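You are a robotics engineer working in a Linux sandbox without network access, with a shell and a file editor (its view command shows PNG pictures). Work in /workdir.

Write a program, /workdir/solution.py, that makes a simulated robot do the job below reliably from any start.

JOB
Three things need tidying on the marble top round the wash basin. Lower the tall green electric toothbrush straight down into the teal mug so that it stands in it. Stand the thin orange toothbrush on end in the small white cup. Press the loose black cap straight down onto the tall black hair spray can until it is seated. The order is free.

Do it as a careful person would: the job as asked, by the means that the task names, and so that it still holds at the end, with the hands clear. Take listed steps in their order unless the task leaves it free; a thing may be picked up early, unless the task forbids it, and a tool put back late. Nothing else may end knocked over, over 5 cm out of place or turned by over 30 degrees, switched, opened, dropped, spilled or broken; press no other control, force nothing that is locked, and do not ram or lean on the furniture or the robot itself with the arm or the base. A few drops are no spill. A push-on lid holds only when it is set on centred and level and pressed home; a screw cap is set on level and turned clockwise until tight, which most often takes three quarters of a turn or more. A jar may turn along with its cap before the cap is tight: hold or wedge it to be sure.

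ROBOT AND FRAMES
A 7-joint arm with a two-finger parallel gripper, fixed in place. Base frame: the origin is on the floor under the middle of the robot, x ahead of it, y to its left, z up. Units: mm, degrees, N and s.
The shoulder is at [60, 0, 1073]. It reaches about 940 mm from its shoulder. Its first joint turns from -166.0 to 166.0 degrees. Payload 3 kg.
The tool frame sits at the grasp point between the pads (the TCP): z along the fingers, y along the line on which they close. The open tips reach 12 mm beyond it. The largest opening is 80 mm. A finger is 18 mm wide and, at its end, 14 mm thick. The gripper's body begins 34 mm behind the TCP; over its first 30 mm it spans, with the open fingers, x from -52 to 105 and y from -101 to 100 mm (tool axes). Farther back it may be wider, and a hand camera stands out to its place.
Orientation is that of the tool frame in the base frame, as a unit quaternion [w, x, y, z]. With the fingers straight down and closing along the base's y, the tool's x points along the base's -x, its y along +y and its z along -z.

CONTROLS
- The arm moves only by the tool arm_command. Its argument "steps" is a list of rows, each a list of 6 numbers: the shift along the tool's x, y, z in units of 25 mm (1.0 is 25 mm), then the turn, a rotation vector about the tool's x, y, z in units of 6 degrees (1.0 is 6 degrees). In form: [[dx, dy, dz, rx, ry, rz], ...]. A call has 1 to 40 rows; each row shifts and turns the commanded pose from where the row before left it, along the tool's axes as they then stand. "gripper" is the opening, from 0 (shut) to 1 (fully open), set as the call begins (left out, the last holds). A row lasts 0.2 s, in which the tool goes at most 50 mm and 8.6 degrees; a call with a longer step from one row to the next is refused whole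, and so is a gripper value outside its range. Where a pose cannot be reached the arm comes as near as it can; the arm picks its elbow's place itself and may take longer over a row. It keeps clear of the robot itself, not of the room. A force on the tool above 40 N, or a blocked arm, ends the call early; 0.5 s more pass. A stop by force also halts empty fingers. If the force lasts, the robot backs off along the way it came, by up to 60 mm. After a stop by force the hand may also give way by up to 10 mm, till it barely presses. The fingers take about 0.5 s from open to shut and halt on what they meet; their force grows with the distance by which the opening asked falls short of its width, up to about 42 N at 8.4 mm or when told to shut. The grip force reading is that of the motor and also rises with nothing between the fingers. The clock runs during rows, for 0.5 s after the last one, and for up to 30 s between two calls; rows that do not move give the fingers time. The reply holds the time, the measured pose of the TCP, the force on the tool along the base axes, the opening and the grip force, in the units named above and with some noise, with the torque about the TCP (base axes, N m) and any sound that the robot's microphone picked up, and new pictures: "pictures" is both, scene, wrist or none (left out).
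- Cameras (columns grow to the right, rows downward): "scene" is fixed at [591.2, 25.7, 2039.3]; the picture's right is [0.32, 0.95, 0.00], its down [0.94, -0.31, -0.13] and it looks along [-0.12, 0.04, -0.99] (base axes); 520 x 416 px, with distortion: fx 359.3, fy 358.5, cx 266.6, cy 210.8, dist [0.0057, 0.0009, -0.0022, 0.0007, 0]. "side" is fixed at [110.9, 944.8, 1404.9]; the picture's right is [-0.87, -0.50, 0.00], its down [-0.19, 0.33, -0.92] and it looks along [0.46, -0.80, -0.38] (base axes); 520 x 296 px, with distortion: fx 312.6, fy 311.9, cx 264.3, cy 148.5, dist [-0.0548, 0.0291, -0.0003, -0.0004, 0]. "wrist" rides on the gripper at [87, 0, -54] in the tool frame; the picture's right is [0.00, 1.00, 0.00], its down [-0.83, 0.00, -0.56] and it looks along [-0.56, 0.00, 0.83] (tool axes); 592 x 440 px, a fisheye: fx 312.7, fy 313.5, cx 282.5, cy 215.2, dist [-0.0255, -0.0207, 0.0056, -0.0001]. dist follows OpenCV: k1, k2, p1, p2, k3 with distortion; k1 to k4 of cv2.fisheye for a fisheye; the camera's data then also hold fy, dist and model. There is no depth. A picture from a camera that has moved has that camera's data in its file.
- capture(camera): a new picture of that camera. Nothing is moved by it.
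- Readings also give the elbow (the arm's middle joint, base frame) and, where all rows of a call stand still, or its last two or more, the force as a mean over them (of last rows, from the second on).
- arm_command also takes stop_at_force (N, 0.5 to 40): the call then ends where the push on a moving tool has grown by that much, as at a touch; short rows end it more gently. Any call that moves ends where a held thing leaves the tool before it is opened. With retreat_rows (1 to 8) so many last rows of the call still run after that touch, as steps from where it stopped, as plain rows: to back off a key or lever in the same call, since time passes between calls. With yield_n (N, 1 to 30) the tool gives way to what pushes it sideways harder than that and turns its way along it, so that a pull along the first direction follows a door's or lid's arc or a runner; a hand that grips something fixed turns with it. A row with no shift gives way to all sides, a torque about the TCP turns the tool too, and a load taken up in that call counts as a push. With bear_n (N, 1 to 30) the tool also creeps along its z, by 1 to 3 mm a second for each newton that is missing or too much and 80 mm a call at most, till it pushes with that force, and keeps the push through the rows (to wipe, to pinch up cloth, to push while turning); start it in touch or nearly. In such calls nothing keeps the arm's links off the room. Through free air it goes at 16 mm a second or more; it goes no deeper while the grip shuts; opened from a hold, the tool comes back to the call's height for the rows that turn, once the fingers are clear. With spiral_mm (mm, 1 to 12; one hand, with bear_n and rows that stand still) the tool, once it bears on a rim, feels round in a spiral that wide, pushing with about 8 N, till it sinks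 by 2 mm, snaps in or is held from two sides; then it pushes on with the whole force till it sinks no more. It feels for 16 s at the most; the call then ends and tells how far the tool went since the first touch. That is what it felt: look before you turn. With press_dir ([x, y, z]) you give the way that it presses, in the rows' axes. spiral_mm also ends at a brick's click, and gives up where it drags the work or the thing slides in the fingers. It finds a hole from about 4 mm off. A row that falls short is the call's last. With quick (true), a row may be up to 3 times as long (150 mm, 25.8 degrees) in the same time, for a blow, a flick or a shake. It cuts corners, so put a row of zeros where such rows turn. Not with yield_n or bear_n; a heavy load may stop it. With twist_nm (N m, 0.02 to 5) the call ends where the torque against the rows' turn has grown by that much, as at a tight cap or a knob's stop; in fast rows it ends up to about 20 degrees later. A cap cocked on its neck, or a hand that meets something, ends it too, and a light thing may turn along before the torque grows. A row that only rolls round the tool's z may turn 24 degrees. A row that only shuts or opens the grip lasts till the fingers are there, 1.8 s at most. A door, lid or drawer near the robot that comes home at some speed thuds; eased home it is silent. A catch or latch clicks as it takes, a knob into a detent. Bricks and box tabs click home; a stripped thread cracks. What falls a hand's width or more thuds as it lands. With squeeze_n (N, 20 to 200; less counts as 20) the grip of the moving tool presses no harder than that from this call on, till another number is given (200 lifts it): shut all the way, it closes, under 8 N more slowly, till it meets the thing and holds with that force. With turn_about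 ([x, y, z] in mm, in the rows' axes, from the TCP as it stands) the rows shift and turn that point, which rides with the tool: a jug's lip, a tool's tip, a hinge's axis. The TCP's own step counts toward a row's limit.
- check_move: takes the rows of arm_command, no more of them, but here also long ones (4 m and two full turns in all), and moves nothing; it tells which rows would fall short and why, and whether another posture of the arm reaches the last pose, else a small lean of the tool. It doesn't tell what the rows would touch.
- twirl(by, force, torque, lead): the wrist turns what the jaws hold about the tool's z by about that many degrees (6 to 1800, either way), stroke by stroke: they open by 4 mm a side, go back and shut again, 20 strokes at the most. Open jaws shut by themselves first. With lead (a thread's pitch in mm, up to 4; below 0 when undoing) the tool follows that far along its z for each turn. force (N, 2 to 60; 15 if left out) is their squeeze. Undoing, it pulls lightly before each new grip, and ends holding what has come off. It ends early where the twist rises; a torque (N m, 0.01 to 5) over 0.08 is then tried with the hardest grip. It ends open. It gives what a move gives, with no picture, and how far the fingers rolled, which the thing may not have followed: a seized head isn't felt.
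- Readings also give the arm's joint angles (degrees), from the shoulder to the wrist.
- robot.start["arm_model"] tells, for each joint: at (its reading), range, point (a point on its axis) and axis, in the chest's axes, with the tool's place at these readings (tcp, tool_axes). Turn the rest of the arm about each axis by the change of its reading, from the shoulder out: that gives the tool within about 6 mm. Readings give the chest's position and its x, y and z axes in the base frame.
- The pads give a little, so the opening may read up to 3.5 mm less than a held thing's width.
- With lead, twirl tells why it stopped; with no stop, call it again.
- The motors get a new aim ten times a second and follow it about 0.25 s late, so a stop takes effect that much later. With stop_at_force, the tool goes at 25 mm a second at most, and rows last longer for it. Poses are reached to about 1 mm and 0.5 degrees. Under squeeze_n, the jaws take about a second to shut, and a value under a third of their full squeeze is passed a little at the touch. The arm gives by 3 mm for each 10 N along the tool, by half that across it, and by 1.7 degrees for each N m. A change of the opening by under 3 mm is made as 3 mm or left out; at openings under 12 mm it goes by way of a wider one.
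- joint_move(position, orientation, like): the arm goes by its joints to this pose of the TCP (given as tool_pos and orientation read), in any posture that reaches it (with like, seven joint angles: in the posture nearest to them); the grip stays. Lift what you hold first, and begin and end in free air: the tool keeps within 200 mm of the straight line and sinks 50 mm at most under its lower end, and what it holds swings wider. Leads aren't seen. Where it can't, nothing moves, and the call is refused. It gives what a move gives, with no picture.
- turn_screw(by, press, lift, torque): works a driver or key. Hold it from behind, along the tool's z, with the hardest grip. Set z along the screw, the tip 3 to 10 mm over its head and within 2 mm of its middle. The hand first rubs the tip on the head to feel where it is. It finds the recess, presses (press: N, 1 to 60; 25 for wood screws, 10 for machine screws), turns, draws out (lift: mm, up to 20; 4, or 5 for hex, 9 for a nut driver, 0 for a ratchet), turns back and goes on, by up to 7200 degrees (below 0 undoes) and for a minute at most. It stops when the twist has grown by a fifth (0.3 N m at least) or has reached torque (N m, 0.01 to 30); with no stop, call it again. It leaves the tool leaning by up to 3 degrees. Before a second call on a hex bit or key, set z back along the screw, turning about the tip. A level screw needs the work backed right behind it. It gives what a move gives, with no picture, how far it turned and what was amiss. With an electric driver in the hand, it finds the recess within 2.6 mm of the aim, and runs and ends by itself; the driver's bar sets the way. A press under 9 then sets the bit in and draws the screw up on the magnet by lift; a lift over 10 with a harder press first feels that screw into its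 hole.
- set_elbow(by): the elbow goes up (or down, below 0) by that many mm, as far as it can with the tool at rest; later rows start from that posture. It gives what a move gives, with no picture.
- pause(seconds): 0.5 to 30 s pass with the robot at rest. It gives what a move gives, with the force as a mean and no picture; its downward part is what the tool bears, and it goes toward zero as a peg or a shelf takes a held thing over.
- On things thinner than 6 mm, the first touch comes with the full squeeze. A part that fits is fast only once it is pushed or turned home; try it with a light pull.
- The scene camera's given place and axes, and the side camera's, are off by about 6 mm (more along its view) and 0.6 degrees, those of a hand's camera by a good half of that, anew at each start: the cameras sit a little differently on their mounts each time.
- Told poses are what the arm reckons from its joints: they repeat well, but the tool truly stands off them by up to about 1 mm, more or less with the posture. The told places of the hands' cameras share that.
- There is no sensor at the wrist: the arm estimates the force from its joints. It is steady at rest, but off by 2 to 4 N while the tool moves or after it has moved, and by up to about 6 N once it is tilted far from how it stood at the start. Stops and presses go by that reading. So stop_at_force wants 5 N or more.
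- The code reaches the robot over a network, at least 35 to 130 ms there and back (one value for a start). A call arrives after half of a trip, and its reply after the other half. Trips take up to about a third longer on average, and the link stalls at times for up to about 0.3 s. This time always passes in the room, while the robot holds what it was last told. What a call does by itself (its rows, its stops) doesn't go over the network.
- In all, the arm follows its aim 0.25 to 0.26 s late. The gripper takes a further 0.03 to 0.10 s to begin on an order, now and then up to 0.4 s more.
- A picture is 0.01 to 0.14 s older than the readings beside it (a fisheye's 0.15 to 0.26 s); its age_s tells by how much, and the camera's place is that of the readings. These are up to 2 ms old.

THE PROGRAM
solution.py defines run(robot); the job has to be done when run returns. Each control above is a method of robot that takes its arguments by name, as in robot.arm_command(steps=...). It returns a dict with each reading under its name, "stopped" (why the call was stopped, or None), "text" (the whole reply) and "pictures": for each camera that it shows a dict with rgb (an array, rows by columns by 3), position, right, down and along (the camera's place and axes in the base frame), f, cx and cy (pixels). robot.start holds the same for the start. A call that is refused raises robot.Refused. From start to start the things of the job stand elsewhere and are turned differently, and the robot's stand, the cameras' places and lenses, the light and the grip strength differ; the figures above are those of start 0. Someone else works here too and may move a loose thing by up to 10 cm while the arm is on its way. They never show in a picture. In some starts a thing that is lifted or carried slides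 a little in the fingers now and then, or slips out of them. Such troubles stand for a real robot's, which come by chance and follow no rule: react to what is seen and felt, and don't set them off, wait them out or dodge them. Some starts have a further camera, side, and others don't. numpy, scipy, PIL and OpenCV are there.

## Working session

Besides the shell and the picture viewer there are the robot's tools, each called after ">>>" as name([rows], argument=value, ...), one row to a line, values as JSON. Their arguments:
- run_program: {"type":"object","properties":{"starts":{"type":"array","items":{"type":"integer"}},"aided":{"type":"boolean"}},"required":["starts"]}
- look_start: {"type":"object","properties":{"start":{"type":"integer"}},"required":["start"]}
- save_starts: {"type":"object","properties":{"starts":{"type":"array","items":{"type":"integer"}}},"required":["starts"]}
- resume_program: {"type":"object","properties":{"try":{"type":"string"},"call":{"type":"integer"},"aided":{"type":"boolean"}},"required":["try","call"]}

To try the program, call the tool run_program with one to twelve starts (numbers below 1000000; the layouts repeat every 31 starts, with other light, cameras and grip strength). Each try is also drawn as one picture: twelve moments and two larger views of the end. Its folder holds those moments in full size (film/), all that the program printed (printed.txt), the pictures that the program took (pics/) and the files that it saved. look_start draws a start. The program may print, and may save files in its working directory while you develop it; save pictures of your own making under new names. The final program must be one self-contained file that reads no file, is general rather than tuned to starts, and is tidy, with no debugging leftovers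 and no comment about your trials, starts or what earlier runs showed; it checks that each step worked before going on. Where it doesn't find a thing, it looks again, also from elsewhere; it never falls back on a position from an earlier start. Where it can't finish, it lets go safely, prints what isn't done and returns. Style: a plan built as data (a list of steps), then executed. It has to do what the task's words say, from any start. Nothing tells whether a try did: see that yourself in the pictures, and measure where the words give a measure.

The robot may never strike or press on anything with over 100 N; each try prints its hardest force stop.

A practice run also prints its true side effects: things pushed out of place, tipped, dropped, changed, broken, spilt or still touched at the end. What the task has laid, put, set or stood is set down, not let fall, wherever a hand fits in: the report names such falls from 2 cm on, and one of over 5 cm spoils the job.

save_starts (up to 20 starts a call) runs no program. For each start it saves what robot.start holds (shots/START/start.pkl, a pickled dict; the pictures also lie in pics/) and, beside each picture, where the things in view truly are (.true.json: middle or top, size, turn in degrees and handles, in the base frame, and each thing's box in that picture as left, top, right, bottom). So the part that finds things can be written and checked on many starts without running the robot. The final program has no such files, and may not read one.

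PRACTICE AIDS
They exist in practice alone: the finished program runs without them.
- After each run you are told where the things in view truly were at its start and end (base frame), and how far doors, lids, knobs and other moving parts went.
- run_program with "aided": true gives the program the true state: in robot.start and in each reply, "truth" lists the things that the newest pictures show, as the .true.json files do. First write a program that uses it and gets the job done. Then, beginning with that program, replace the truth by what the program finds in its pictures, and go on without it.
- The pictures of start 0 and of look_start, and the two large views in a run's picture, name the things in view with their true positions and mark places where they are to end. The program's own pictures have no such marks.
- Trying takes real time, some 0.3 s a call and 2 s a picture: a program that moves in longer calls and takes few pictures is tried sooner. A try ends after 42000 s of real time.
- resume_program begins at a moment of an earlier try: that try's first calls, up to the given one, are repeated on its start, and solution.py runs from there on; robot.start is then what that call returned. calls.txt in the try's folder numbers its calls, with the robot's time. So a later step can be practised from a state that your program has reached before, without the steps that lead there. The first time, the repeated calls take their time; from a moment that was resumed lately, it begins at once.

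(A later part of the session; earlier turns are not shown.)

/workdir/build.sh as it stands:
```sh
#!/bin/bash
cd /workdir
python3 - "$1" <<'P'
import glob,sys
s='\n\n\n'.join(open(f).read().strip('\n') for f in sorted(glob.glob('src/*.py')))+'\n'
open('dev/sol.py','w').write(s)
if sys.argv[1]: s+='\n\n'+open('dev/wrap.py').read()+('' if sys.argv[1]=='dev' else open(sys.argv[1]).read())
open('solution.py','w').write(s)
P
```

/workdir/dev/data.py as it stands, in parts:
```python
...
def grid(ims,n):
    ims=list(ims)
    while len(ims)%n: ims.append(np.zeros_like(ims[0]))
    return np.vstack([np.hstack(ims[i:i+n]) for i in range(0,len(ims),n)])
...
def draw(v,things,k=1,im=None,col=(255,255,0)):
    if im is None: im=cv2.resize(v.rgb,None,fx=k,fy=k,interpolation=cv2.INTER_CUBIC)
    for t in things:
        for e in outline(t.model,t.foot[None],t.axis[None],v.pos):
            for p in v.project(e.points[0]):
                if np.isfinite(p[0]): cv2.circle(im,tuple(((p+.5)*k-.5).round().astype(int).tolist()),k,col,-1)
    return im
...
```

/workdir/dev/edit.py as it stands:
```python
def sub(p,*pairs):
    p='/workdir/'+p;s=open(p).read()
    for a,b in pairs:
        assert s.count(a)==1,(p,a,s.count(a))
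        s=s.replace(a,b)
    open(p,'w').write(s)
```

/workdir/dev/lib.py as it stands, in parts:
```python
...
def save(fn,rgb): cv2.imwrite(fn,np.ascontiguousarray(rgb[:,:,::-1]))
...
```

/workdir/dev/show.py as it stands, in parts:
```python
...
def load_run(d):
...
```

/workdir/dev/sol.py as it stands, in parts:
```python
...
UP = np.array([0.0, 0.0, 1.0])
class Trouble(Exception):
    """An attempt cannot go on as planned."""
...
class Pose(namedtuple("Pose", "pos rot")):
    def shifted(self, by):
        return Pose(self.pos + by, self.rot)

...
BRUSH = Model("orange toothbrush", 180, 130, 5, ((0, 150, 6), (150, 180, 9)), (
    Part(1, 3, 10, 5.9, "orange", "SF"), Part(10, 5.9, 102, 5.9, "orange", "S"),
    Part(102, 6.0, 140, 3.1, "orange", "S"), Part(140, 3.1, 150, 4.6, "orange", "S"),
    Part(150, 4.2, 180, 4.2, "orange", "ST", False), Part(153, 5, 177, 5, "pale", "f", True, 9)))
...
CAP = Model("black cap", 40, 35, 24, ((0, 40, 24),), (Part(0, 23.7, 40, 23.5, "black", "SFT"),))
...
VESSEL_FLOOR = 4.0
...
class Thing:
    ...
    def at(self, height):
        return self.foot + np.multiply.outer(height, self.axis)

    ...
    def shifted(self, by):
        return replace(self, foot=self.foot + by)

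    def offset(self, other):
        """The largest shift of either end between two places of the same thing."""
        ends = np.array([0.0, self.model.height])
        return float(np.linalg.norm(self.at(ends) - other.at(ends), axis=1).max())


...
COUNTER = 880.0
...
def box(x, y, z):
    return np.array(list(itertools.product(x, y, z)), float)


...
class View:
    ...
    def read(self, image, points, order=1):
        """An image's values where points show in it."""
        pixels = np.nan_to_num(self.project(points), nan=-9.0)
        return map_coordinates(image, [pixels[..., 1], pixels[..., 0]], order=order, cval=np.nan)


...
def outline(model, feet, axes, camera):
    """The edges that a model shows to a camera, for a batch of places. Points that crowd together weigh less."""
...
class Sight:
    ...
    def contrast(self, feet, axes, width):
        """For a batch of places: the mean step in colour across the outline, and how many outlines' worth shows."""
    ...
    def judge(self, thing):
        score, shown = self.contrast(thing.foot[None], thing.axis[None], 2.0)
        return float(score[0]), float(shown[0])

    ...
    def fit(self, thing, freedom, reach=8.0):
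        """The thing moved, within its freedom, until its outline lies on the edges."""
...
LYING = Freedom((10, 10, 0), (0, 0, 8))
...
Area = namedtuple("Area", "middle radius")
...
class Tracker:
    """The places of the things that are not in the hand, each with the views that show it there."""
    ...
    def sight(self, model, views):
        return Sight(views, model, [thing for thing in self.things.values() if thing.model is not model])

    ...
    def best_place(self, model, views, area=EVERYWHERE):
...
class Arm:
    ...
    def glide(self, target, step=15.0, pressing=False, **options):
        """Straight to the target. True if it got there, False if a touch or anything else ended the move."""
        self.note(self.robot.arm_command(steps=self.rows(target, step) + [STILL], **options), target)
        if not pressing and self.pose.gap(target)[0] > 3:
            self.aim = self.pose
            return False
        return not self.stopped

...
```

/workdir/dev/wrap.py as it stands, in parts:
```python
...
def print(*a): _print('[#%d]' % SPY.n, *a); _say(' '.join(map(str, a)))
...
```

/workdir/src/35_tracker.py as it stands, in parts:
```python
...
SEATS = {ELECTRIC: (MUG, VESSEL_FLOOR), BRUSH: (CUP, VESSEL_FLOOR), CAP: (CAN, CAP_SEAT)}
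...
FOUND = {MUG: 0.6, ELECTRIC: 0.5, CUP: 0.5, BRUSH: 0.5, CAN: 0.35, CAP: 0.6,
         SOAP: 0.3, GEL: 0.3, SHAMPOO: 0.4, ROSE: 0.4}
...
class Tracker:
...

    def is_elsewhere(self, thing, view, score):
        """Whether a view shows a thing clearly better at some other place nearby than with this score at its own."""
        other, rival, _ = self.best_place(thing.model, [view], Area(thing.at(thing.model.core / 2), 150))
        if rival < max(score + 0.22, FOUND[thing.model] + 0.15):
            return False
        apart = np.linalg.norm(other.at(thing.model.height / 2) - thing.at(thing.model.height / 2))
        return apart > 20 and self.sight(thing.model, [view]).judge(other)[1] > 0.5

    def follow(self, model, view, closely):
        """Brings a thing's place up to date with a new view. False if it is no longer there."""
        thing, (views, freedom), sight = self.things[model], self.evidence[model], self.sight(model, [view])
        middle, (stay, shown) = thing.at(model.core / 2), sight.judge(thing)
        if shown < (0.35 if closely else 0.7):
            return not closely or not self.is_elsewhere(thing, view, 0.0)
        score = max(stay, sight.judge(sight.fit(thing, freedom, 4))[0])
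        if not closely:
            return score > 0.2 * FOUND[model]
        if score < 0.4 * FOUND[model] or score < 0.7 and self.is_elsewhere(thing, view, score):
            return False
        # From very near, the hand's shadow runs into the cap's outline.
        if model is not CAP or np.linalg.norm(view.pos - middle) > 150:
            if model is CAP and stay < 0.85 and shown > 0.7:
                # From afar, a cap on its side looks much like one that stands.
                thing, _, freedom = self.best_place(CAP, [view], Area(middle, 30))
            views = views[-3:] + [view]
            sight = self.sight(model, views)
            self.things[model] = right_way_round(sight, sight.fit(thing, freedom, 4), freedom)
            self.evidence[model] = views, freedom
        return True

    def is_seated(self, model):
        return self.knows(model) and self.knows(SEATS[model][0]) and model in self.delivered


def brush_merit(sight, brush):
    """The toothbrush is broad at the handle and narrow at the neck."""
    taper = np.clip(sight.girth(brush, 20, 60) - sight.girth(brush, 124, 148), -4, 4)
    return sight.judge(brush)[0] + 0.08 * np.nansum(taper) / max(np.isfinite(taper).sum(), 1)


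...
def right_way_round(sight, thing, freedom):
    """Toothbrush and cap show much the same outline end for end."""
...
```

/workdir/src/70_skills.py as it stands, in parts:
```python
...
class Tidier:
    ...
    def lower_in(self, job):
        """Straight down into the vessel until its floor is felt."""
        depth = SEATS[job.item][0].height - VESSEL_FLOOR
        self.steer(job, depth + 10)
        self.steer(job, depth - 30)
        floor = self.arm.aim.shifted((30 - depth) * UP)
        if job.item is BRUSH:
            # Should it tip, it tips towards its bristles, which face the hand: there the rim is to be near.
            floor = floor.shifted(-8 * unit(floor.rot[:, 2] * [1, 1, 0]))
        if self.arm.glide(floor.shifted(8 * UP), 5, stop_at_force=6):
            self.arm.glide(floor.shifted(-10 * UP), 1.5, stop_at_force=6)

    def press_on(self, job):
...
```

```bash
cd /workdir && export OMP_NUM_THREADS=1 OPENBLAS_NUM_THREADS=1
cat > tmp/g4.py <<'E'
import sys; sys.path.insert(0,'/workdir/dev')
from show import *
ims=[]
for d,n in (('022_start2',93),('022_start24',133),('023_start24',86),('017_start18',66),('017_start8',64),('022_start4',81)):
    log,V,van=load_run(d);v=V[n];t=v.things[BRUSH];tr=Tracker(van);tr.things=dict(v.things);s=tr.sight(BRUSH,[v])
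    o,sc,_=tr.best_place(BRUSH,[v],Area(t.at(65),150));print(d,n,np.round(s.judge(t),2),np.round(s.judge(s.fit(t,LYING,4)),2),'rival %.2f'%sc,np.round(s.judge(o),2),o.foot,o.axis,t.foot,t.axis)
    im=draw(v,[t]);draw(v,[o],im=im,col=(0,255,255));ims.append(im)
im=grid(ims,3);save('/workdir/tmp/a.png',cv2.resize(im,None,fx=.85,fy=.85,interpolation=cv2.INTER_AREA))
E
python3 tmp/g4.py
```

```text
022_start2 93 [0.48 1.  ] [0.57 1.  ] rival 0.87 [0.87 1.  ] [386.09 445.24 885.  ] [0.85 0.53 0.  ] [489.52 511.65 885.  ] [-0.85 -0.53  0.  ]
022_start24 133 [0.47 0.64] [0.46 0.64] rival 0.83 [0.92 1.  ] [562.1  326.28 817.11] [0.6  0.54 0.6 ] [655.01 409.54 901.6 ] [-0.74 -0.67 -0.02]
023_start24 86 [0.6  0.63] [0.64 0.63] rival 1.00 [1.   0.56] [518.87 487.1  885.  ] [0.99 0.13 0.  ] [642.68 503.24 885.  ] [-0.99 -0.13  0.  ]
017_start18 66 [0.7  0.66] [0.68 0.66] rival 0.76 [0.76 0.83] [502.81 482.58 885.  ] [-0.98 -0.22  0.  ] [374.28 453.52 885.  ] [0.97 0.22 0.  ]
017_start8 64 [0.59 1.  ] [0.61 1.  ] rival 0.61 [0.61 1.  ] [721.71 427.44 885.  ] [-1.  0.  0.] [720.35 426.23 885.  ] [-1.    0.02  0.  ]
022_start4 81 [0.89 0.46] [1.   0.46] rival 1.00 [1.   0.46] [754.32 532.65 885.  ] [-0.69 -0.72  0.  ] [752.41 531.32 885.  ] [-0.69 -0.73  0.  ]
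```

View /workdir/tmp/a.png

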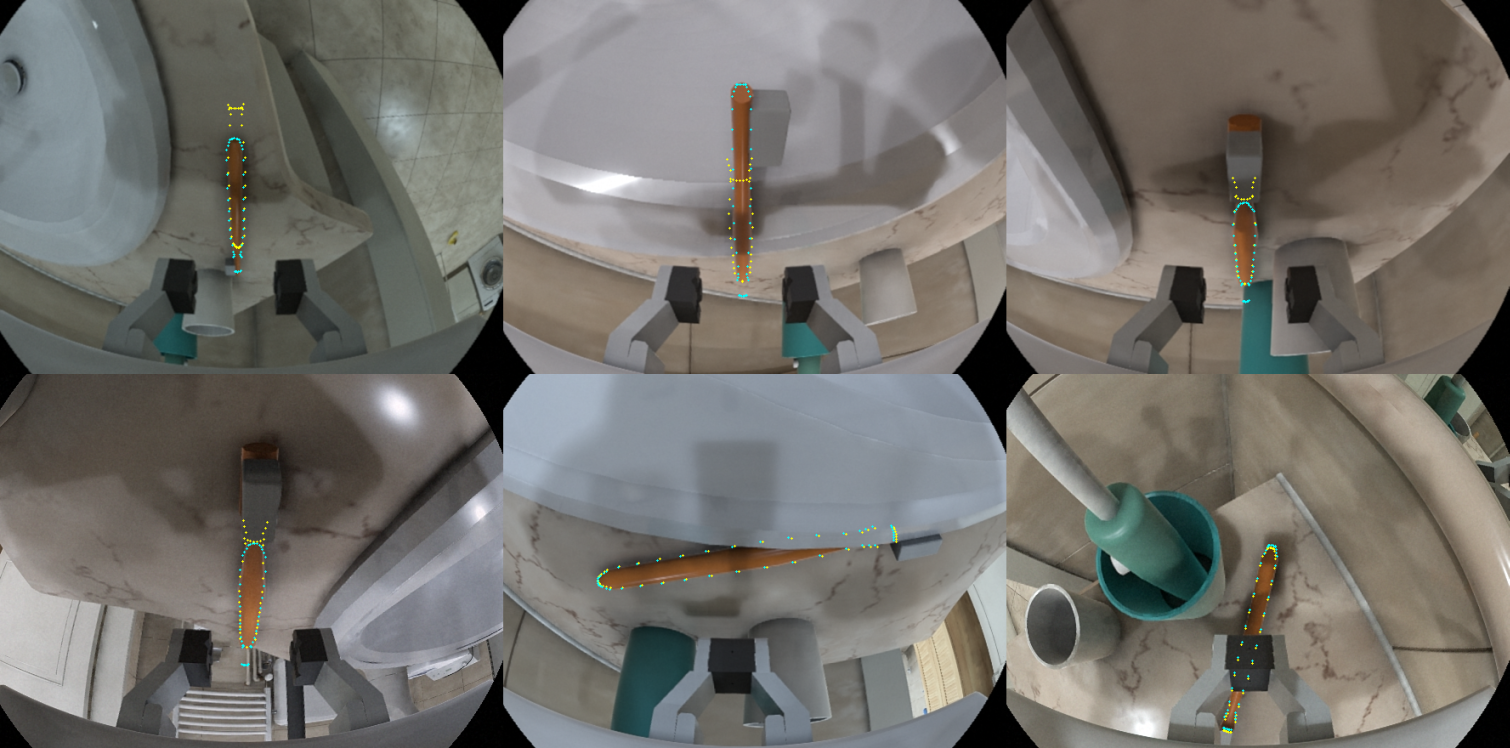

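```bash
cd /workdir && export OMP_NUM_THREADS=1 OPENBLAS_NUM_THREADS=1 && python3 - <<'E'
import sys; sys.path.insert(0,'dev')
from edit import sub
s=open('src/35_tracker.py').read()
a=s.index('    def is_elsewhere(self'); b=s.index('    def is_seated')
new='''    def follow(self, model, view, closely):
        """Brings a thing's place up to date with a new view. False if it is no longer there."""
        thing, (views, freedom), sight = self.things[model], self.evidence[model], self.sight(model, [view])
        middle, (stay, shown) = thing.at(model.core / 2), sight.judge(thing)
        if shown < (0.35 if closely else 0.7):
            return not (closely and self.shows_elsewhere(sight, thing))
        score = max(stay, sight.judge(sight.fit(thing, freedom, 4))[0])
        if not closely:
            return score > 0.2 * FOUND[model]
        if score < 0.4 * FOUND[model] or thing.is_lying and has_slid(sight, thing):
            return False
        # From very near, the hand's shadow runs into the cap's outline.
        if model is not CAP or np.linalg.norm(view.pos - middle) > 150:
            if model is CAP and stay < 0.85 and shown > 0.7:
                # From afar, a cap on its side looks much like one that stands.
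                thing, _, freedom = self.best_place(CAP, [view], Area(middle, 30))
            views = views[-3:] + [view]
            sight = self.sight(model, views)
            self.things[model] = right_way_round(sight, sight.fit(thing, freedom, 4), freedom)
            self.evidence[model] = views, freedom
        return True

    def shows_elsewhere(self, sight, thing):
        """Whether a thing whose own place is hidden shows plainly at another one nearby."""
        model, views = thing.model, [view for view, _ in sight.views]
        other, score, _ = self.best_place(model, views, Area(thing.at(model.core / 2), 150))
        return score > FOUND[model] + 0.15 and other.offset(thing) > 12 and sight.judge(other)[1] > 0.5

'''
s=s[:a]+new+s[b:]
s=s.replace('''def brush_merit(''','''def has_slid(sight, thing):
    """A lying thing that was moved along its length still fills part of its old outline, but fits better farther on."""
    steps = box(np.arange(-100, 101, 10), np.arange(-12, 13, 2), [0])
    feet = thing.foot + steps @ [thing.axis, np.cross(UP, thing.axis), UP]
    scores, _ = sight.contrast(feet, np.tile(thing.axis, (len(feet), 1)), 2.0)
    return scores.max() > scores[np.abs(steps[:, 0]) <= 10].max() + 0.22


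def brush_merit(''')
open('src/35_tracker.py','w').write(s)
sub('src/70_skills.py',('''        if self.arm.glide(floor.shifted(8 * UP), 5, stop_at_force=6):
            self.arm.glide(floor.shifted(-10 * UP), 1.5, stop_at_force=6)
''','''        beyond = np.clip(floor.pos[2] - COUNTER - vessel.height - 18, 10, 25)
        if self.arm.glide(floor.shifted(8 * UP), 5, stop_at_force=6):
            if self.arm.glide(floor.shifted(-beyond * UP), 1.5, stop_at_force=6):
                self.shifted = True
                self.tracker.doubted.add(vessel)
                raise Trouble(f"the floor of the {vessel.name} was not felt")
'''),('''        depth = SEATS[job.item][0].height - VESSEL_FLOOR
''','''        vessel = SEATS[job.item][0]
        depth = vessel.height - VESSEL_FLOOR
'''))
E
./build.sh dev; (python3 tmp/g3.py 0 > tmp/g3a.txt 2>&1 &  python3 tmp/g3.py 1 > tmp/g3b.txt 2>&1; wait); cat tmp/g3a.txt tmp/g3b.txt > tmp/g3.txt; wc -l tmp/g3.txt; grep "ok=False" tmp/g3.txt; for k in "orange" "electric" "mug" "cup" "can" "cap"; do echo $k $(grep $k tmp/g3.txt | grep -c caught=True) $(grep $k tmp/g3.txt | grep -c caught=False); done; grep caught=False tmp/g3.txt | grep -E "orange"; tail -2 tmp/g3a.txt
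```

```text
722 tmp/g3.txt
024_start2 62 orange toothbrush e78 ok=False 0.0s
024_start2 64 orange toothbrush e78 ok=False 0.0s
orange 94 20
electric 56 13
mug 8 35
cup 19 34
can 23 17
cap 30 5
021_start25 113 orange toothbrush e3 ok=True 0.1s MOVED 44 dir+1 h32 caught=False
021_start25 140 orange toothbrush e2 ok=True 0.1s MOVED 54 dir-1 h20 caught=False
021_start27 66 orange toothbrush e3 ok=True 0.1s MOVED 77 dir+1 h35 caught=False
021_start29 96 orange toothbrush e2 ok=True 0.1s MOVED 58 dir-1 h21 caught=False
022_start0 90 orange toothbrush e5 ok=True 0.4s MOVED 66 dir-1 h34 caught=False
022_start23 67 orange toothbrush e2 ok=True 0.1s MOVED 59 dir-1 h32 caught=False
022_start4 81 orange toothbrush e1 ok=True 0.1s MOVED 63 dir+1 h110 caught=False
022_start4 83 orange toothbrush e1 ok=True 0.1s MOVED 49 dir+1 h55 caught=False
023_start0 138 orange toothbrush e1 ok=True 0.0s MOVED 85 dir-1 h44 caught=False
023_start27 116 orange toothbrush e2 ok=True 0.1s MOVED 58 dir+1 h20 caught=False
017_start18 68 orange toothbrush e0 ok=True 0.1s MOVED 64 dir+1 h21 caught=False
017_start8 64 orange toothbrush e1 ok=True 0.1s MOVED 64 dir-1 h52 caught=False
021_start24 68 orange toothbrush e2 ok=True 0.1s MOVED 74 dir-1 h20 caught=False
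022_start17 110 orange toothbrush e3 ok=True 0.1s MOVED 69 dir+1 h20 caught=False
022_start17 141 orange toothbrush e2 ok=True 0.1s MOVED 99 dir-1 h20 caught=False
022_start24 133 orange toothbrush e6 ok=True 0.1s MOVED 78 dir-1 h52 caught=False
022_start6 168 orange toothbrush e0 ok=True 0.1s MOVED 65 dir-1 h108 caught=False
023_start18 67 orange toothbrush e0 ok=True 0.1s MOVED 73 dir+1 h21 caught=False
023_start18 106 orange toothbrush e4 ok=True 0.0s MOVED 95 dir-1 h18 caught=False
024_start35 142 orange toothbrush e2 ok=True 0.1s MOVED 83 dir+1 h21 caught=False
024_start41 137 white cup e2 ok=True 0.1s
024_start41 139 white cup e2 ok=True 0.1s
```

```bash
cd /workdir && export OMP_NUM_THREADS=1 OPENBLAS_NUM_THREADS=1 && ./build.sh dev && cp -r src tmp/src_025
```

```text
(no output)
```

>>> run_program(starts=[31,32,33,34,36,37,38,39,40,42,43,44], aided=true)

```text
start 31: the program ran to its end; ended at 261 s after 139 calls; force stops 0; side effects: none; picture: runs/025_start31/film.png
truly, at the start (base frame, mm): electric toothbrush middle [458.0, 577.0, 989.0], turned 78.0 degrees; tooth mug top [680.0, 482.0, 884.0], turned 180.0 degrees; toothbrush middle [470.0, 420.0, 889.0], turned -8.0 degrees; rinsing cup top [580.0, 487.0, 884.0], turned 180.0 degrees; hair spray can middle [723.0, -241.0, 979.0], turned 90.0 degrees; basin tap lever middle [666.0, 95.0, 957.0], turned to -0.0 degrees (shut 0.0, open 28.0); soap dispenser pump middle [739.0, -100.0, 1057.0], slid to -0.0 (shut 0.0, open 14.0)
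truly, at the end (base frame, mm): electric toothbrush middle [681.0, 483.0, 993.0], turned 40.0 degrees; toothbrush middle [567.0, 488.0, 974.0], turned -10.0 degrees; rinsing cup top [580.0, 487.0, 884.0], turned 180.0 degrees; hair spray can middle [722.0, -241.0, 979.0], turned 90.0 degrees; electric toothbrush button middle [692.0, 471.0, 984.0], slid to -0.0 (shut 0.0, open 2.0); rinsing cup middle [580.0, 487.0, 915.0], turned 180.0 degrees; basin tap lever middle [666.0, 95.0, 957.0], turned to -0.0 degrees (shut 0.0, open 28.0); tooth mug middle [680.0, 482.0, 928.0], turned -180.0 degrees
truly, parts that move: basin tap lever turns from 0 (shut) to 28 (open) degrees: -0 at the start, -0 to -0 on the way, -0 at the end; soap dispenser pump slides from 0 (shut) to 14 (open) mm: -0 at the start, -0 to -0 on the way, -0 at the end; shower gel flip cap turns from 0 (shut) to 130 (open) degrees: -0 at the start, -0 to -0 on the way, -0 at the end; shampoo flip cap turns from 0 (shut) to 130 (open) degrees: -0 at the start, -0 to -0 on the way, -0 at the end; shower wall-side door turns from 0 (shut) to 36 (open) degrees: 31 at the start, 31 to 31 on the way, 31 at the end; electric toothbrush button slides from 0 (shut) to 2 (open) mm: -0 at the start, -0 to -0 on the way, -0 at the end; extractor fan switch turns from -7 (shut) to 7 (open) degrees: -7 at the start, -7 to -7 on the way, -7 at the end; water heater switch turns from -7 (shut) to 7 (open) degrees: -7 at the start, -7 to -7 on the way, -7 at the end
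[#139] done: stand the electric toothbrush in the mug
[#139] done: stand the orange toothbrush in the cup
[#139] done: press the cap onto the spray can
cpu 25 s

start 32: the program ran to its end; ended at 386 s after 204 calls; force stops 0; side effects: none; picture: runs/025_start32/film.png
truly, at the start (base frame, mm): electric toothbrush middle [470.0, 524.0, 989.0], turned -48.0 degrees; tooth mug top [680.0, 531.0, 884.0], turned 180.0 degrees; toothbrush middle [548.0, 429.0, 889.0], turned -11.0 degrees; rinsing cup top [580.0, 536.0, 884.0], turned -180.0 degrees; hair spray can middle [671.0, -154.0, 979.0], turned -73.0 degrees; electric toothbrush button middle [458.0, 513.0, 980.0], slid to -0.0 (shut 0.0, open 2.0)
truly, at the end (base frame, mm): electric toothbrush middle [681.0, 532.0, 993.0], turned -86.0 degrees; tooth mug top [680.0, 531.0, 884.0], turned -180.0 degrees; toothbrush middle [574.0, 524.0, 974.0], turned -100.0 degrees; rinsing cup top [582.0, 538.0, 884.0], turned -171.0 degrees; hair spray can middle [670.0, -153.0, 979.0], turned -73.0 degrees; basin tap lever middle [666.0, 95.0, 957.0], turned to -0.0 degrees (shut 0.0, open 28.0); electric toothbrush button middle [665.0, 531.0, 984.0], slid to -0.0 (shut 0.0, open 2.0); rinsing cup middle [582.0, 538.0, 915.0], turned -171.0 degrees; tooth mug middle [680.0, 531.0, 928.0], turned -180.0 degrees; soap dispenser pump middle [739.0, -51.0, 1057.0], slid to -0.0 (shut 0.0, open 14.0)
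truly, parts that move: electric toothbrush button slides from 0 (shut) to 2 (open) mm: -0 at the start, -0 to -0 on the way, -0 at the end; shower gel flip cap turns from 0 (shut) to 130 (open) degrees: -0 at the start, -0 to -0 on the way, -0 at the end; soap dispenser pump slides from 0 (shut) to 14 (open) mm: -0 at the start, -0 to -0 on the way, -0 at the end; shampoo flip cap turns from 0 (shut) to 130 (open) degrees: -0 at the start, -0 to -0 on the way, -0 at the end; basin tap lever turns from 0 (shut) to 28 (open) degrees: -0 at the start, -0 to -0 on the way, -0 at the end; shower wall-side door turns from 0 (shut) to 36 (open) degrees: 31 at the start, 31 to 31 on the way, 31 at the end; vanity first door turns from 0 (shut) to 88 (open) degrees: 0 at the start, 0 to 0 on the way, 0 at the end; vanity second door turns from 0 (shut) to 88 (open) degrees: 0 at the start, 0 to 0 on the way, 0 at the end
[#204] done: stand the electric toothbrush in the mug
[#204] done: stand the orange toothbrush in the cup
[#204] done: press the cap onto the spray can
cpu 38 s

start 33: the program ran to its end; ended at 270 s after 145 calls; force stops 0; side effects: none; picture: runs/025_start33/film.png
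truly, at the start (base frame, mm): electric toothbrush middle [673.0, 620.0, 989.0], turned -146.0 degrees; tooth mug top [680.0, 523.0, 884.0], turned 180.0 degrees; toothbrush middle [496.0, 464.0, 889.0], turned 0.0 degrees; rinsing cup top [580.0, 528.0, 884.0], turned 180.0 degrees; hair spray can middle [717.0, -205.0, 979.0], turned 4.0 degrees; basin tap lever middle [666.0, 145.0, 957.0], turned to -0.0 degrees (shut 0.0, open 28.0)
truly, at the end (base frame, mm): electric toothbrush middle [682.0, 523.0, 993.0], turned -168.0 degrees; tooth mug top [680.0, 523.0, 884.0], turned 180.0 degrees; toothbrush middle [570.0, 532.0, 974.0], turned -110.0 degrees; rinsing cup top [580.0, 528.0, 884.0], turned 180.0 degrees; hair spray can middle [715.0, -204.0, 979.0], turned 4.0 degrees; rinsing cup middle [580.0, 528.0, 915.0], turned 180.0 degrees; electric toothbrush button middle [678.0, 539.0, 984.0], slid to -0.0 (shut 0.0, open 2.0); basin tap lever middle [666.0, 145.0, 957.0], turned to -0.0 degrees (shut 0.0, open 28.0); tooth mug middle [680.0, 523.0, 928.0], turned 180.0 degrees
truly, parts that move: basin tap lever turns from 0 (shut) to 28 (open) degrees: -0 at the start, -0 to -0 on the way, -0 at the end; soap dispenser pump slides from 0 (shut) to 14 (open) mm: -0 at the start, -0 to -0 on the way, -0 at the end; shower gel flip cap turns from 0 (shut) to 130 (open) degrees: -0 at the start, -0 to -0 on the way, -0 at the end; shampoo flip cap turns from 0 (shut) to 130 (open) degrees: -0 at the start, -0 to -0 on the way, -0 at the end; shower wall-side door turns from 0 (shut) to 36 (open) degrees: 31 at the start, 31 to 31 on the way, 31 at the end; electric toothbrush button slides from 0 (shut) to 2 (open) mm: -0 at the start, -0 to -0 on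 the way, -0 at the end; vanity first door turns from 0 (shut) to 88 (open) degrees: 0 at the start, 0 to 0 on the way, 0 at the end; vanity second door turns from 0 (shut) to 88 (open) degrees: 0 at the start, 0 to 0 on the way, 0 at the end
[#145] done: stand the electric toothbrush in the mug
[#145] done: stand the orange toothbrush in the cup
[#145] done: press the cap onto the spray can
cpu 26 s

start 34: the program ran to its end; ended at 537 s after 309 calls; force stops 0; side effects: rinse cup tipped; rinse cup was pushed out of place; picture: runs/025_start34/film.png
truly, at the start (base frame, mm): electric toothbrush middle [473.0, 615.0, 989.0], turned -146.0 degrees; tooth mug top [680.0, 584.0, 884.0], turned 180.0 degrees; toothbrush middle [655.0, 497.0, 889.0], turned -164.0 degrees; rinsing cup top [580.0, 589.0, 884.0], turned -180.0 degrees; hair spray can middle [683.0, -113.0, 979.0], turned 109.0 degrees; basin tap lever middle [666.0, 145.0, 957.0], turned to -0.0 degrees (shut 0.0, open 28.0); soap dispenser pump middle [739.0, 2.0, 1057.0], slid to -0.0 (shut 0.0, open 14.0); soap dispenser middle [748.0, -3.0, 956.0], turned -120.0 degrees
truly, at the end (base frame, mm): electric toothbrush middle [679.0, 586.0, 993.0], turned 149.0 degrees; tooth mug top [685.0, 583.0, 884.0], turned 177.0 degrees; toothbrush middle [655.0, 497.0, 889.0], turned -164.0 degrees; hair spray can middle [682.0, -115.0, 979.0], turned 109.0 degrees; hair spray can cap middle [682.0, -115.0, 1070.0], turned -171.0 degrees; shower gel flip cap middle [624.0, -241.0, 1068.0], turned to -0.0 degrees (shut 0.0, open 130.0); soap dispenser pump middle [739.0, 2.0, 1057.0], slid to -0.0 (shut 0.0, open 14.0); shampoo flip cap middle [728.0, -213.0, 1038.0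], turned to -0.0 degrees (shut 0.0, open 130.0); shower gel bottle middle [624.0, -241.0, 970.0], turned -168.0 degrees; mini rose water bottle cap middle [765.0, -79.0, 957.0], turned -110.0 degrees; shampoo bottle middle [728.0, -213.0, 955.0], turned -160.0 degrees; soap dispenser middle [748.0, -3.0, 956.0], turned -120.0 degrees; basin tap lever middle [666.0, 145.0, 957.0], turned to -0.0 degrees (shut 0.0, open 28.0); mini rose water bottle middle [765.0, -79.0, 920.0], turned -110.0 degrees; shower wall-side door middle [560.0, -436.0, 1017.0], turned to 31.0 degrees (shut 0.0, open 36.0)
truly, parts that move: basin tap lever turns from 0 (shut) to 28 (open) degrees: -0 at the start, -0 to -0 on the way, -0 at the end; soap dispenser pump slides from 0 (shut) to 14 (open) mm: -0 at the start, -0 to -0 on the way, -0 at the end; shower gel flip cap turns from 0 (shut) to 130 (open) degrees: -0 at the start, -0 to -0 on the way, -0 at the end; shampoo flip cap turns from 0 (shut) to 130 (open) degrees: -0 at the start, -0 to -0 on the way, -0 at the end; shower wall-side door turns from 0 (shut) to 36 (open) degrees: 31 at the start, 31 to 31 on the way, 31 at the end; extractor fan switch turns from -7 (shut) to 7 (open) degrees: -7 at the start, -7 to -7 on the way, -7 at the end; water heater switch turns from -7 (shut) to 7 (open) degrees: -7 at the start, -7 to -7 on the way, -7 at the end; bathroom light switch turns from -7 (shut) to 7 (open) degrees: 7 at the start, 7 to 7 on the way, 7 at the end
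[#32] stand the electric toothbrush in the mug: the arm was stopped on its way (the held thing left the tool; the commanded pose is now the measured one)
[#33] stand the electric toothbrush in the mug: the electric toothbrush slipped out of the fingers
[#50] stand the electric toothbrush in the mug: the white cup is no longer where it was
[#214] stand the orange toothbrush in the cup: the white cup is nowhere to be seen
[#309] stand the orange toothbrush in the cup: the white cup is nowhere to be seen
[#309] done: stand the electric toothbrush in the mug
[#309] NOT done: stand the orange toothbrush in the cup
[#309] done: press the cap onto the spray can
cpu 49 s

start 36: the program ran to its end; ended at 310 s after 165 calls; force stops 0; side effects: none; picture: runs/025_start36/film.png
truly, at the start (base frame, mm): electric toothbrush middle [469.0, 413.0, 989.0], turned -26.0 degrees; tooth mug top [680.0, 483.0, 884.0], turned 180.0 degrees; toothbrush middle [631.0, 408.0, 889.0], turned 3.0 degrees; rinsing cup top [580.0, 488.0, 884.0], turned 180.0 degrees; hair spray can middle [660.0, -239.0, 979.0], turned 102.0 degrees
truly, at the end (base frame, mm): electric toothbrush middle [682.0, 484.0, 993.0], turned -52.0 degrees; tooth mug top [680.0, 483.0, 884.0], turned 180.0 degrees; toothbrush middle [569.0, 491.0, 974.0], turned -10.0 degrees; rinsing cup top [580.0, 488.0, 884.0], turned 180.0 degrees; hair spray can middle [659.0, -239.0, 979.0], turned 102.0 degrees; electric toothbrush button middle [669.0, 474.0, 984.0], slid to -0.0 (shut 0.0, open 2.0); rinsing cup middle [580.0, 488.0, 915.0], turned 180.0 degrees; basin tap lever middle [666.0, 95.0, 957.0], turned to -0.0 degrees (shut 0.0, open 28.0); tooth mug middle [680.0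, 483.0, 928.0], turned 180.0 degrees
truly, parts that move: shower gel flip cap turns from 0 (shut) to 130 (open) degrees: -0 at the start, -0 to -0 on the way, -0 at the end; soap dispenser pump slides from 0 (shut) to 14 (open) mm: -0 at the start, -0 to -0 on the way, -0 at the end; shampoo flip cap turns from 0 (shut) to 130 (open) degrees: -0 at the start, -0 to -0 on the way, -0 at the end; basin tap lever turns from 0 (shut) to 28 (open) degrees: -0 at the start, -0 to -0 on the way, -0 at the end; shower wall-side door turns from 0 (shut) to 36 (open) degrees: 31 at the start, 31 to 31 on the way, 31 at the end; electric toothbrush button slides from 0 (shut) to 2 (open) mm: -0 at the start, -0 to -0 on the way, -0 at the end; vanity first door turns from 0 (shut) to 88 (open) degrees: 0 at the start, 0 to 0 on the way, 0 at the end; vanity second door turns from 0 (shut) to 88 (open) degrees: 0 at the start, 0 to 0 on the way, 0 at the end
[#165] done: stand the electric toothbrush in the mug
[#165] done: stand the orange toothbrush in the cup
[#165] done: press the cap onto the spray can
cpu 31 s

start 37: the program ran to its end; ended at 450 s after 238 calls; force stops 0; side effects: none; picture: runs/025_start37/film.png
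truly, at the start (base frame, mm): electric toothbrush middle [488.0, 551.0, 989.0], turned 106.0 degrees; tooth mug top [680.0, 591.0, 884.0], turned 180.0 degrees; toothbrush middle [534.0, 462.0, 889.0], turned 9.0 degrees; rinsing cup top [580.0, 596.0, 884.0], turned -180.0 degrees; hair spray can middle [750.0, -139.0, 979.0], turned -135.0 degrees; basin tap lever middle [666.0, 145.0, 957.0], turned to -0.0 degrees (shut 0.0, open 28.0); soap dispenser pump middle [739.0, 9.0, 1057.0], slid to -0.0 (shut 0.0, open 14.0)
truly, at the end (base frame, mm): electric toothbrush middle [680.0, 591.0, 993.0], turned 114.0 degrees; tooth mug top [680.0, 591.0, 884.0], turned 180.0 degrees; toothbrush middle [583.0, 586.0, 974.0], turned -12.0 degrees; rinsing cup top [580.0, 596.0, 884.0], turned 180.0 degrees; hair spray can middle [750.0, -139.0, 979.0], turned -135.0 degrees; basin tap lever middle [666.0, 145.0, 957.0], turned to -0.0 degrees (shut 0.0, open 28.0); rinsing cup middle [580.0, 596.0, 915.0], turned 180.0 degrees; tooth mug middle [680.0, 591.0, 928.0], turned 180.0 degrees; soap dispenser pump middle [739.0, 9.0, 1057.0], slid to -0.0 (shut 0.0, open 14.0)
truly, parts that move: basin tap lever turns from 0 (shut) to 28 (open) degrees: -0 at the start, -0 to -0 on the way, -0 at the end; soap dispenser pump slides from 0 (shut) to 14 (open) mm: -0 at the start, -0 to -0 on the way, -0 at the end; shower gel flip cap turns from 0 (shut) to 130 (open) degrees: -0 at the start, -0 to -0 on the way, -0 at the end; shampoo flip cap turns from 0 (shut) to 130 (open) degrees: -0 at the start, -0 to -0 on the way, -0 at the end; shower wall-side door turns from 0 (shut) to 36 (open) degrees: 31 at the start, 31 to 31 on the way, 31 at the end; electric toothbrush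 button slides from 0 (shut) to 2 (open) mm: -0 at the start, -0 to -0 on the way, -0 at the end; vanity first door turns from 0 (shut) to 88 (open) degrees: 0 at the start, 0 to 0 on the way, 0 at the end; vanity second door turns from 0 (shut) to 88 (open) degrees: 0 at the start, 0 to 0 on the way, 0 at the end
[#30] stand the electric toothbrush in the mug: the electric toothbrush has shifted in the fingers
[#104] stand the orange toothbrush in the cup: something is in the hand's way
[#105] stand the orange toothbrush in the cup: the orange toothbrush slipped out of the fingers
[#238] done: stand the electric toothbrush in the mug
[#238] done: stand the orange toothbrush in the cup
[#238] done: press the cap onto the spray can
cpu 54 s

start 38: the program ran to its end; ended at 484 s after 244 calls; force stops 0; side effects: none; picture: runs/025_start38/film.png
truly, at the start (base frame, mm): electric toothbrush middle [783.0, -127.0, 989.0], turned -177.0 degrees; tooth mug top [897.0, -65.0, 884.0], turned 135.0 degrees; toothbrush middle [849.0, -198.0, 889.0], turned 15.0 degrees; rinsing cup top [829.0, 9.0, 884.0], turned 135.0 degrees; hair spray can middle [414.0, -553.0, 979.0], turned -177.0 degrees
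truly, at the end (base frame, mm): electric toothbrush middle [759.0, -201.0, 895.0], turned 14.0 degrees; tooth mug top [897.0, -65.0, 884.0], turned 135.0 degrees; toothbrush middle [863.0, -195.0, 889.0], turned 15.0 degrees; rinsing cup top [829.0, 9.0, 884.0], turned 135.0 degrees; hair spray can middle [415.0, -553.0, 979.0], turned -177.0 degrees; basin tap lever middle [574.0, -369.0, 957.0], turned to -0.0 degrees (shut 0.0, open 28.0); rinsing cup middle [829.0, 9.0, 915.0], turned 135.0 degrees; tooth mug middle [897.0, -65.0, 928.0], turned 135.0 degrees; soap dispenser pump middle [527.0, -519.0, 1057.0], slid to -0.0 (shut 0.0, open 14.0)
truly, parts that move: shower gel flip cap turns from 0 (shut) to 130 (open) degrees: -0 at the start, -0 to -0 on the way, -0 at the end; soap dispenser pump slides from 0 (shut) to 14 (open) mm: -0 at the start, -0 to -0 on the way, -0 at the end; shampoo flip cap turns from 0 (shut) to 130 (open) degrees: -0 at the start, -0 to -0 on the way, -0 at the end; basin tap lever turns from 0 (shut) to 28 (open) degrees: -0 at the start, -0 to -0 on the way, -0 at the end; shower wall-side door turns from 0 (shut) to 36 (open) degrees: 31 at the start, 31 to 31 on the way, 31 at the end; electric toothbrush button slides from 0 (shut) to 2 (open) mm: -0 at the start, -0 to -0 on the way, -0 at the end
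[#31] stand the electric toothbrush in the mug: the electric toothbrush has shifted in the fingers
[#51] stand the electric toothbrush in the mug: there is no room to grasp the electric toothbrush
[#64] stand the electric toothbrush in the mug: there is no room to grasp the electric toothbrush
[#77] stand the electric toothbrush in the mug: there is no room to grasp the electric toothbrush
[#90] stand the orange toothbrush in the cup: there is no room to grasp the orange toothbrush
[#103] stand the orange toothbrush in the cup: there is no room to grasp the orange toothbrush
[#116] stand the orange toothbrush in the cup: there is no room to grasp the orange toothbrush
[#179] stand the electric toothbrush in the mug: there is no room to grasp the electric toothbrush
[#192] stand the electric toothbrush in the mug: there is no room to grasp the electric toothbrush
[#205] stand the electric toothbrush in the mug: there is no room to grasp the electric toothbrush
[#218] stand the orange toothbrush in the cup: there is no room to grasp the orange toothbrush
[#231] stand the orange toothbrush in the cup: there is no room to grasp the orange toothbrush
[#244] stand the orange toothbrush in the cup: there is no room to grasp the orange toothbrush
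[#244] NOT done: stand the electric toothbrush in the mug
[#244] NOT done: stand the orange toothbrush in the cup
[#244] done: press the cap onto the spray can
cpu 96 s

start 39: the program ran to its end; ended at 601 s after 334 calls; force stops 0; side effects: none; picture: runs/025_start39/film.png
truly, at the start (base frame, mm): electric toothbrush middle [560.0, 569.0, 989.0], turned -38.0 degrees; tooth mug top [730.0, 522.0, 884.0], turned 180.0 degrees; toothbrush middle [630.0, 428.0, 889.0], turned 180.0 degrees; rinsing cup top [630.0, 527.0, 884.0], turned 180.0 degrees; hair spray can middle [671.0, -123.0, 979.0], turned 65.0 degrees; shower gel flip cap middle [674.0, -303.0, 1068.0], turned to -0.0 degrees (shut 0.0, open 130.0); soap dispenser pump middle [789.0, -60.0, 1057.0], slid to -0.0 (shut 0.0, open 14.0)
truly, at the end (base frame, mm): electric toothbrush middle [730.0, 523.0, 993.0], turned -32.0 degrees; tooth mug top [730.0, 522.0, 884.0], turned 180.0 degrees; toothbrush middle [620.0, 525.0, 974.0], turned 128.0 degrees; hair spray can middle [672.0, -123.0, 979.0], turned 65.0 degrees; electric toothbrush button middle [721.0, 509.0, 984.0], slid to -0.0 (shut 0.0, open 2.0); rinsing cup middle [630.0, 527.0, 915.0], turned 180.0 degrees; basin tap lever middle [716.0, 145.0, 957.0], turned to -0.0 degrees (shut 0.0, open 28.0); tooth mug middle [730.0, 522.0, 928.0], turned 180.0 degrees
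truly, parts that move: shower gel flip cap turns from 0 (shut) to 130 (open) degrees: -0 at the start, -0 to -0 on the way, -0 at the end; soap dispenser pump slides from 0 (shut) to 14 (open) mm: -0 at the start, -0 to -0 on the way, -0 at the end; shampoo flip cap turns from 0 (shut) to 130 (open) degrees: -0 at the start, -0 to -0 on the way, -0 at the end; basin tap lever turns from 0 (shut) to 28 (open) degrees: -0 at the start, -0 to -0 on the way, -0 at the end; shower wall-side door turns from 0 (shut) to 36 (open) degrees: 31 at the start, 31 to 31 on the way, 31 at the end; electric toothbrush button slides from 0 (shut) to 2 (open) mm: -0 at the start, -0 to -0 on the way, -0 at the end; extractor fan switch turns from -7 (shut) to 7 (open) degrees: -7 at the start, -7 to -7 on the way, -7 at the end; water heater switch turns from -7 (shut) to 7 (open) degrees: -7 at the start, -7 to -7 on the way, -7 at the end
[#32] stand the electric toothbrush in the mug: the arm was stopped on its way (the held thing left the tool; the commanded pose is now the measured one)
[#33] stand the electric toothbrush in the mug: the electric toothbrush slipped out of the fingers
[#334] done: stand the electric toothbrush in the mug
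[#334] done: stand the orange toothbrush in the cup
[#334] done: press the cap onto the spray can
cpu 43 s

start 40: the program ran to its end; ended at 337 s after 178 calls; force stops 0; side effects: none; picture: runs/025_start40/film.png
truly, at the start (base frame, mm): electric toothbrush middle [451.0, 476.0, 989.0], turned -63.0 degrees; tooth mug top [680.0, 592.0, 884.0], turned 180.0 degrees; toothbrush middle [706.0, 443.0, 889.0], turned 124.0 degrees; rinsing cup top [580.0, 597.0, 884.0], turned 180.0 degrees; hair spray can middle [700.0, -123.0, 979.0], turned -82.0 degrees; shower gel flip cap middle [624.0, -233.0, 1068.0], turned to -0.0 degrees (shut 0.0, open 130.0); soap dispenser pump middle [739.0, 10.0, 1057.0], slid to -0.0 (shut 0.0, open 14.0); basin tap lever middle [666.0, 145.0, 957.0], turned to -0.0 degrees (shut 0.0, open 28.0); hair spray can cap middle [580.0, -133.0, 900.0], turned 180.0 degrees
truly, at the end (base frame, mm): electric toothbrush middle [682.0, 592.0, 993.0], turned -125.0 degrees; tooth mug top [680.0, 592.0, 884.0], turned 180.0 degrees; toothbrush middle [571.0, 597.0, 974.0], turned 10.0 degrees; rinsing cup top [580.0, 597.0, 884.0], turned 180.0 degrees; hair spray can middle [700.0, -123.0, 979.0], turned -82.0 degrees; basin tap lever middle [666.0, 145.0, 957.0], turned to -0.0 degrees (shut 0.0, open 28.0); electric toothbrush button middle [669.0, 602.0, 984.0], slid to -0.0 (shut 0.0, open 2.0); rinsing cup middle [580.0, 597.0, 915.0], turned 180.0 degrees; tooth mug middle [680.0, 592.0, 928.0], turned 180.0 degrees; soap dispenser pump middle [739.0, 10.0, 1057.0], slid to -0.0 (shut 0.0, open 14.0)
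truly, parts that move: shower gel flip cap turns from 0 (shut) to 130 (open) degrees: -0 at the start, -0 to -0 on the way, -0 at the end; soap dispenser pump slides from 0 (shut) to 14 (open) mm: -0 at the start, -0 to -0 on the way, -0 at the end; basin tap lever turns from 0 (shut) to 28 (open) degrees: -0 at the start, -0 to -0 on the way, -0 at the end; shampoo flip cap turns from 0 (shut) to 130 (open) degrees: -0 at the start, -0 to -0 on the way, -0 at the end; shower wall-side door turns from 0 (shut) to 36 (open) degrees: 31 at the start, 31 to 31 on the way, 31 at the end; electric toothbrush button slides from 0 (shut) to 2 (open) mm: -0 at the start, -0 to -0 on the way, -0 at the end
[#178] done: stand the electric toothbrush in the mug
[#178] done: stand the orange toothbrush in the cup
[#178] done: press the cap onto the spray can
cpu 40 s

start 42: the program ran to its end; ended at 466 s after 246 calls; force stops 0; side effects: none; picture: runs/025_start42/film.png
truly, at the start (base frame, mm): electric toothbrush middle [448.0, 639.0, 989.0], turned 105.0 degrees; tooth mug top [680.0, 636.0, 884.0], turned 180.0 degrees; toothbrush middle [658.0, 497.0, 889.0], turned 163.0 degrees; rinsing cup top [580.0, 641.0, 884.0], turned -180.0 degrees; hair spray can middle [750.0, -94.0, 979.0], turned -135.0 degrees; shower gel flip cap middle [624.0, -189.0, 1068.0], turned to -0.0 degrees (shut 0.0, open 130.0); shampoo flip cap middle [728.0, -161.0, 1038.0], turned to -0.0 degrees (shut 0.0, open 130.0); shower gel bottle middle [624.0, -189.0, 970.0], turned -168.0 degrees; soap dispenser pump middle [739.0, 54.0, 1057.0], slid to -0.0 (shut 0.0, open 14.0); hair spray can cap middle [580.0, -89.0, 900.0], turned 180.0 degrees; shampoo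 bottle middle [728.0, -161.0, 955.0], turned -160.0 degrees; mini rose water bottle cap middle [765.0, -27.0, 957.0], turned -110.0 degrees; shower wall-side door middle [560.0, -386.0, 1017.0], turned to 31.0 degrees (shut 0.0, open 36.0); soap dispenser middle [748.0, 49.0, 956.0], turned -120.0 degrees; mini rose water bottle middle [765.0, -27.0, 920.0], turned -110.0 degrees; basin tap lever middle [666.0, 195.0, 957.0], turned to -0.0 degrees (shut 0.0, open 28.0)
truly, at the end (base frame, mm): electric toothbrush middle [681.0, 638.0, 993.0], turned 126.0 degrees; tooth mug top [680.0, 636.0, 884.0], turned -180.0 degrees; toothbrush middle [574.0, 631.0, 974.0], turned 53.0 degrees; rinsing cup top [580.0, 641.0, 884.0], turned 180.0 degrees; hair spray can middle [750.0, -94.0, 979.0], turned -135.0 degrees; basin tap lever middle [666.0, 195.0, 957.0], turned to -0.0 degrees (shut 0.0, open 28.0); rinsing cup middle [580.0, 641.0, 915.0], turned 180.0 degrees; tooth mug middle [680.0, 636.0, 928.0], turned -180.0 degrees; soap dispenser pump middle [739.0, 54.0, 1057.0], slid to -0.0 (shut 0.0, open 14.0)
truly, parts that move: shower gel flip cap turns from 0 (shut) to 130 (open) degrees: -0 at the start, -0 to -0 on the way, -0 at the end; shampoo flip cap turns from 0 (shut) to 130 (open) degrees: -0 at the start, -0 to -0 on the way, -0 at the end; soap dispenser pump slides from 0 (shut) to 14 (open) mm: -0 at the start, -0 to -0 on the way, -0 at the end; shower wall-side door turns from 0 (shut) to 36 (open) degrees: 31 at the start, 31 to 31 on the way, 31 at the end; basin tap lever turns from 0 (shut) to 28 (open) degrees: -0 at the start, -0 to -0 on the way, -0 at the end; electric toothbrush button slides from 0 (shut) to 2 (open) mm: -0 at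 the start, -0 to -0 on the way, -0 at the end
[#30] stand the electric toothbrush in the mug: the electric toothbrush has shifted in the fingers
[#246] done: stand the electric toothbrush in the mug
[#246] done: stand the orange toothbrush in the cup
[#246] done: press the cap onto the spray can
cpu 47 s

start 43: the program ran to its end; ended at 332 s after 170 calls; force stops 0; side effects: none; picture: runs/025_start43/film.png
truly, at the start (base frame, mm): electric toothbrush middle [600.0, 525.0, 989.0], turned 177.0 degrees; tooth mug top [680.0, 581.0, 884.0], turned 180.0 degrees; toothbrush middle [640.0, 444.0, 889.0], turned -4.0 degrees; rinsing cup top [580.0, 586.0, 884.0], turned -180.0 degrees; hair spray can middle [655.0, -129.0, 979.0], turned 145.0 degrees
truly, at the end (base frame, mm): electric toothbrush middle [678.0, 582.0, 993.0], turned 150.0 degrees; tooth mug top [680.0, 581.0, 884.0], turned 180.0 degrees; toothbrush middle [569.0, 588.0, 974.0], turned 138.0 degrees; rinsing cup top [580.0, 586.0, 884.0], turned -180.0 degrees; hair spray can middle [654.0, -129.0, 979.0], turned 145.0 degrees; basin tap lever middle [666.0, 145.0, 957.0], turned to -0.0 degrees (shut 0.0, open 28.0); rinsing cup middle [580.0, 586.0, 915.0], turned -180.0 degrees; electric toothbrush button middle [686.0, 596.0, 984.0], slid to -0.0 (shut 0.0, open 2.0); tooth mug middle [680.0, 581.0, 928.0], turned 180.0 degrees; soap dispenser pump middle [739.0, -1.0, 1057.0], slid to -0.0 (shut 0.0, open 14.0)
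truly, parts that move: shower gel flip cap turns from 0 (shut) to 130 (open) degrees: -0 at the start, -0 to -0 on the way, -0 at the end; soap dispenser pump slides from 0 (shut) to 14 (open) mm: -0 at the start, -0 to -0 on the way, -0 at the end; shampoo flip cap turns from 0 (shut) to 130 (open) degrees: -0 at the start, -0 to -0 on the way, -0 at the end; basin tap lever turns from 0 (shut) to 28 (open) degrees: -0 at the start, -0 to -0 on the way, -0 at the end; shower wall-side door turns from 0 (shut) to 36 (open) degrees: 31 at the start, 31 to 31 on the way, 31 at the end; electric toothbrush button slides from 0 (shut) to 2 (open) mm: -0 at the start, -0 to -0 on the way, -0 at the end; vanity first door turns from 0 (shut) to 88 (open) degrees: 0 at the start, 0 to 0 on the way, 0 at the end; vanity second door turns from 0 (shut) to 88 (open) degrees: 0 at the start, 0 to 0 on the way, 0 at the end
[#170] done: stand the electric toothbrush in the mug
[#170] done: stand the orange toothbrush in the cup
[#170] done: press the cap onto the spray can
cpu 37 s

start 44: the program ran to its end; ended at 334 s after 174 calls; force stops 0; side effects: none; picture: runs/025_start44/film.png
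truly, at the start (base frame, mm): electric toothbrush middle [468.0, 460.0, 989.0], turned -74.0 degrees; tooth mug top [662.0, 505.0, 884.0], turned 180.0 degrees; toothbrush middle [674.0, 395.0, 889.0], turned 152.0 degrees; rinsing cup top [562.0, 510.0, 884.0], turned -180.0 degrees; hair spray can middle [646.0, -177.0, 979.0], turned 17.0 degrees; electric toothbrush button middle [452.0, 456.0, 980.0], slid to -0.0 (shut 0.0, open 2.0); rinsing cup middle [562.0, 510.0, 915.0], turned -180.0 degrees; tooth mug middle [662.0, 505.0, 928.0], turned 180.0 degrees
truly, at the end (base frame, mm): electric toothbrush middle [663.0, 510.0, 993.0], turned -104.0 degrees; tooth mug top [662.0, 505.0, 884.0], turned -180.0 degrees; toothbrush middle [551.0, 514.0, 974.0], turned -98.0 degrees; rinsing cup top [562.0, 510.0, 884.0], turned 180.0 degrees; hair spray can middle [645.0, -176.0, 979.0], turned 17.0 degrees; electric toothbrush button middle [647.0, 514.0, 984.0], slid to -0.0 (shut 0.0, open 2.0); basin tap lever middle [666.0, 95.0, 957.0], turned to -0.0 degrees (shut 0.0, open 28.0); rinsing cup middle [562.0, 510.0, 915.0], turned 180.0 degrees; tooth mug middle [662.0, 505.0, 928.0], turned -180.0 degrees
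truly, parts that move: electric toothbrush button slides from 0 (shut) to 2 (open) mm: -0 at the start, -0 to -0 on the way, -0 at the end; basin tap lever turns from 0 (shut) to 28 (open) degrees: -0 at the start, -0 to -0 on the way, -0 at the end; shower gel flip cap turns from 0 (shut) to 130 (open) degrees: -0 at the start, -0 to -0 on the way, -0 at the end; soap dispenser pump slides from 0 (shut) to 14 (open) mm: -0 at the start, -0 to -0 on the way, -0 at the end; shampoo flip cap turns from 0 (shut) to 130 (open) degrees: -0 at the start, -0 to -0 on the way, -0 at the end; shower wall-side door turns from 0 (shut) to 36 (open) degrees: 31 at the start, 31 to 31 on the way, 31 at the end
[#174] done: stand the electric toothbrush in the mug
[#174] done: stand the orange toothbrush in the cup
[#174] done: press the cap onto the spray can
cpu 34 s
```

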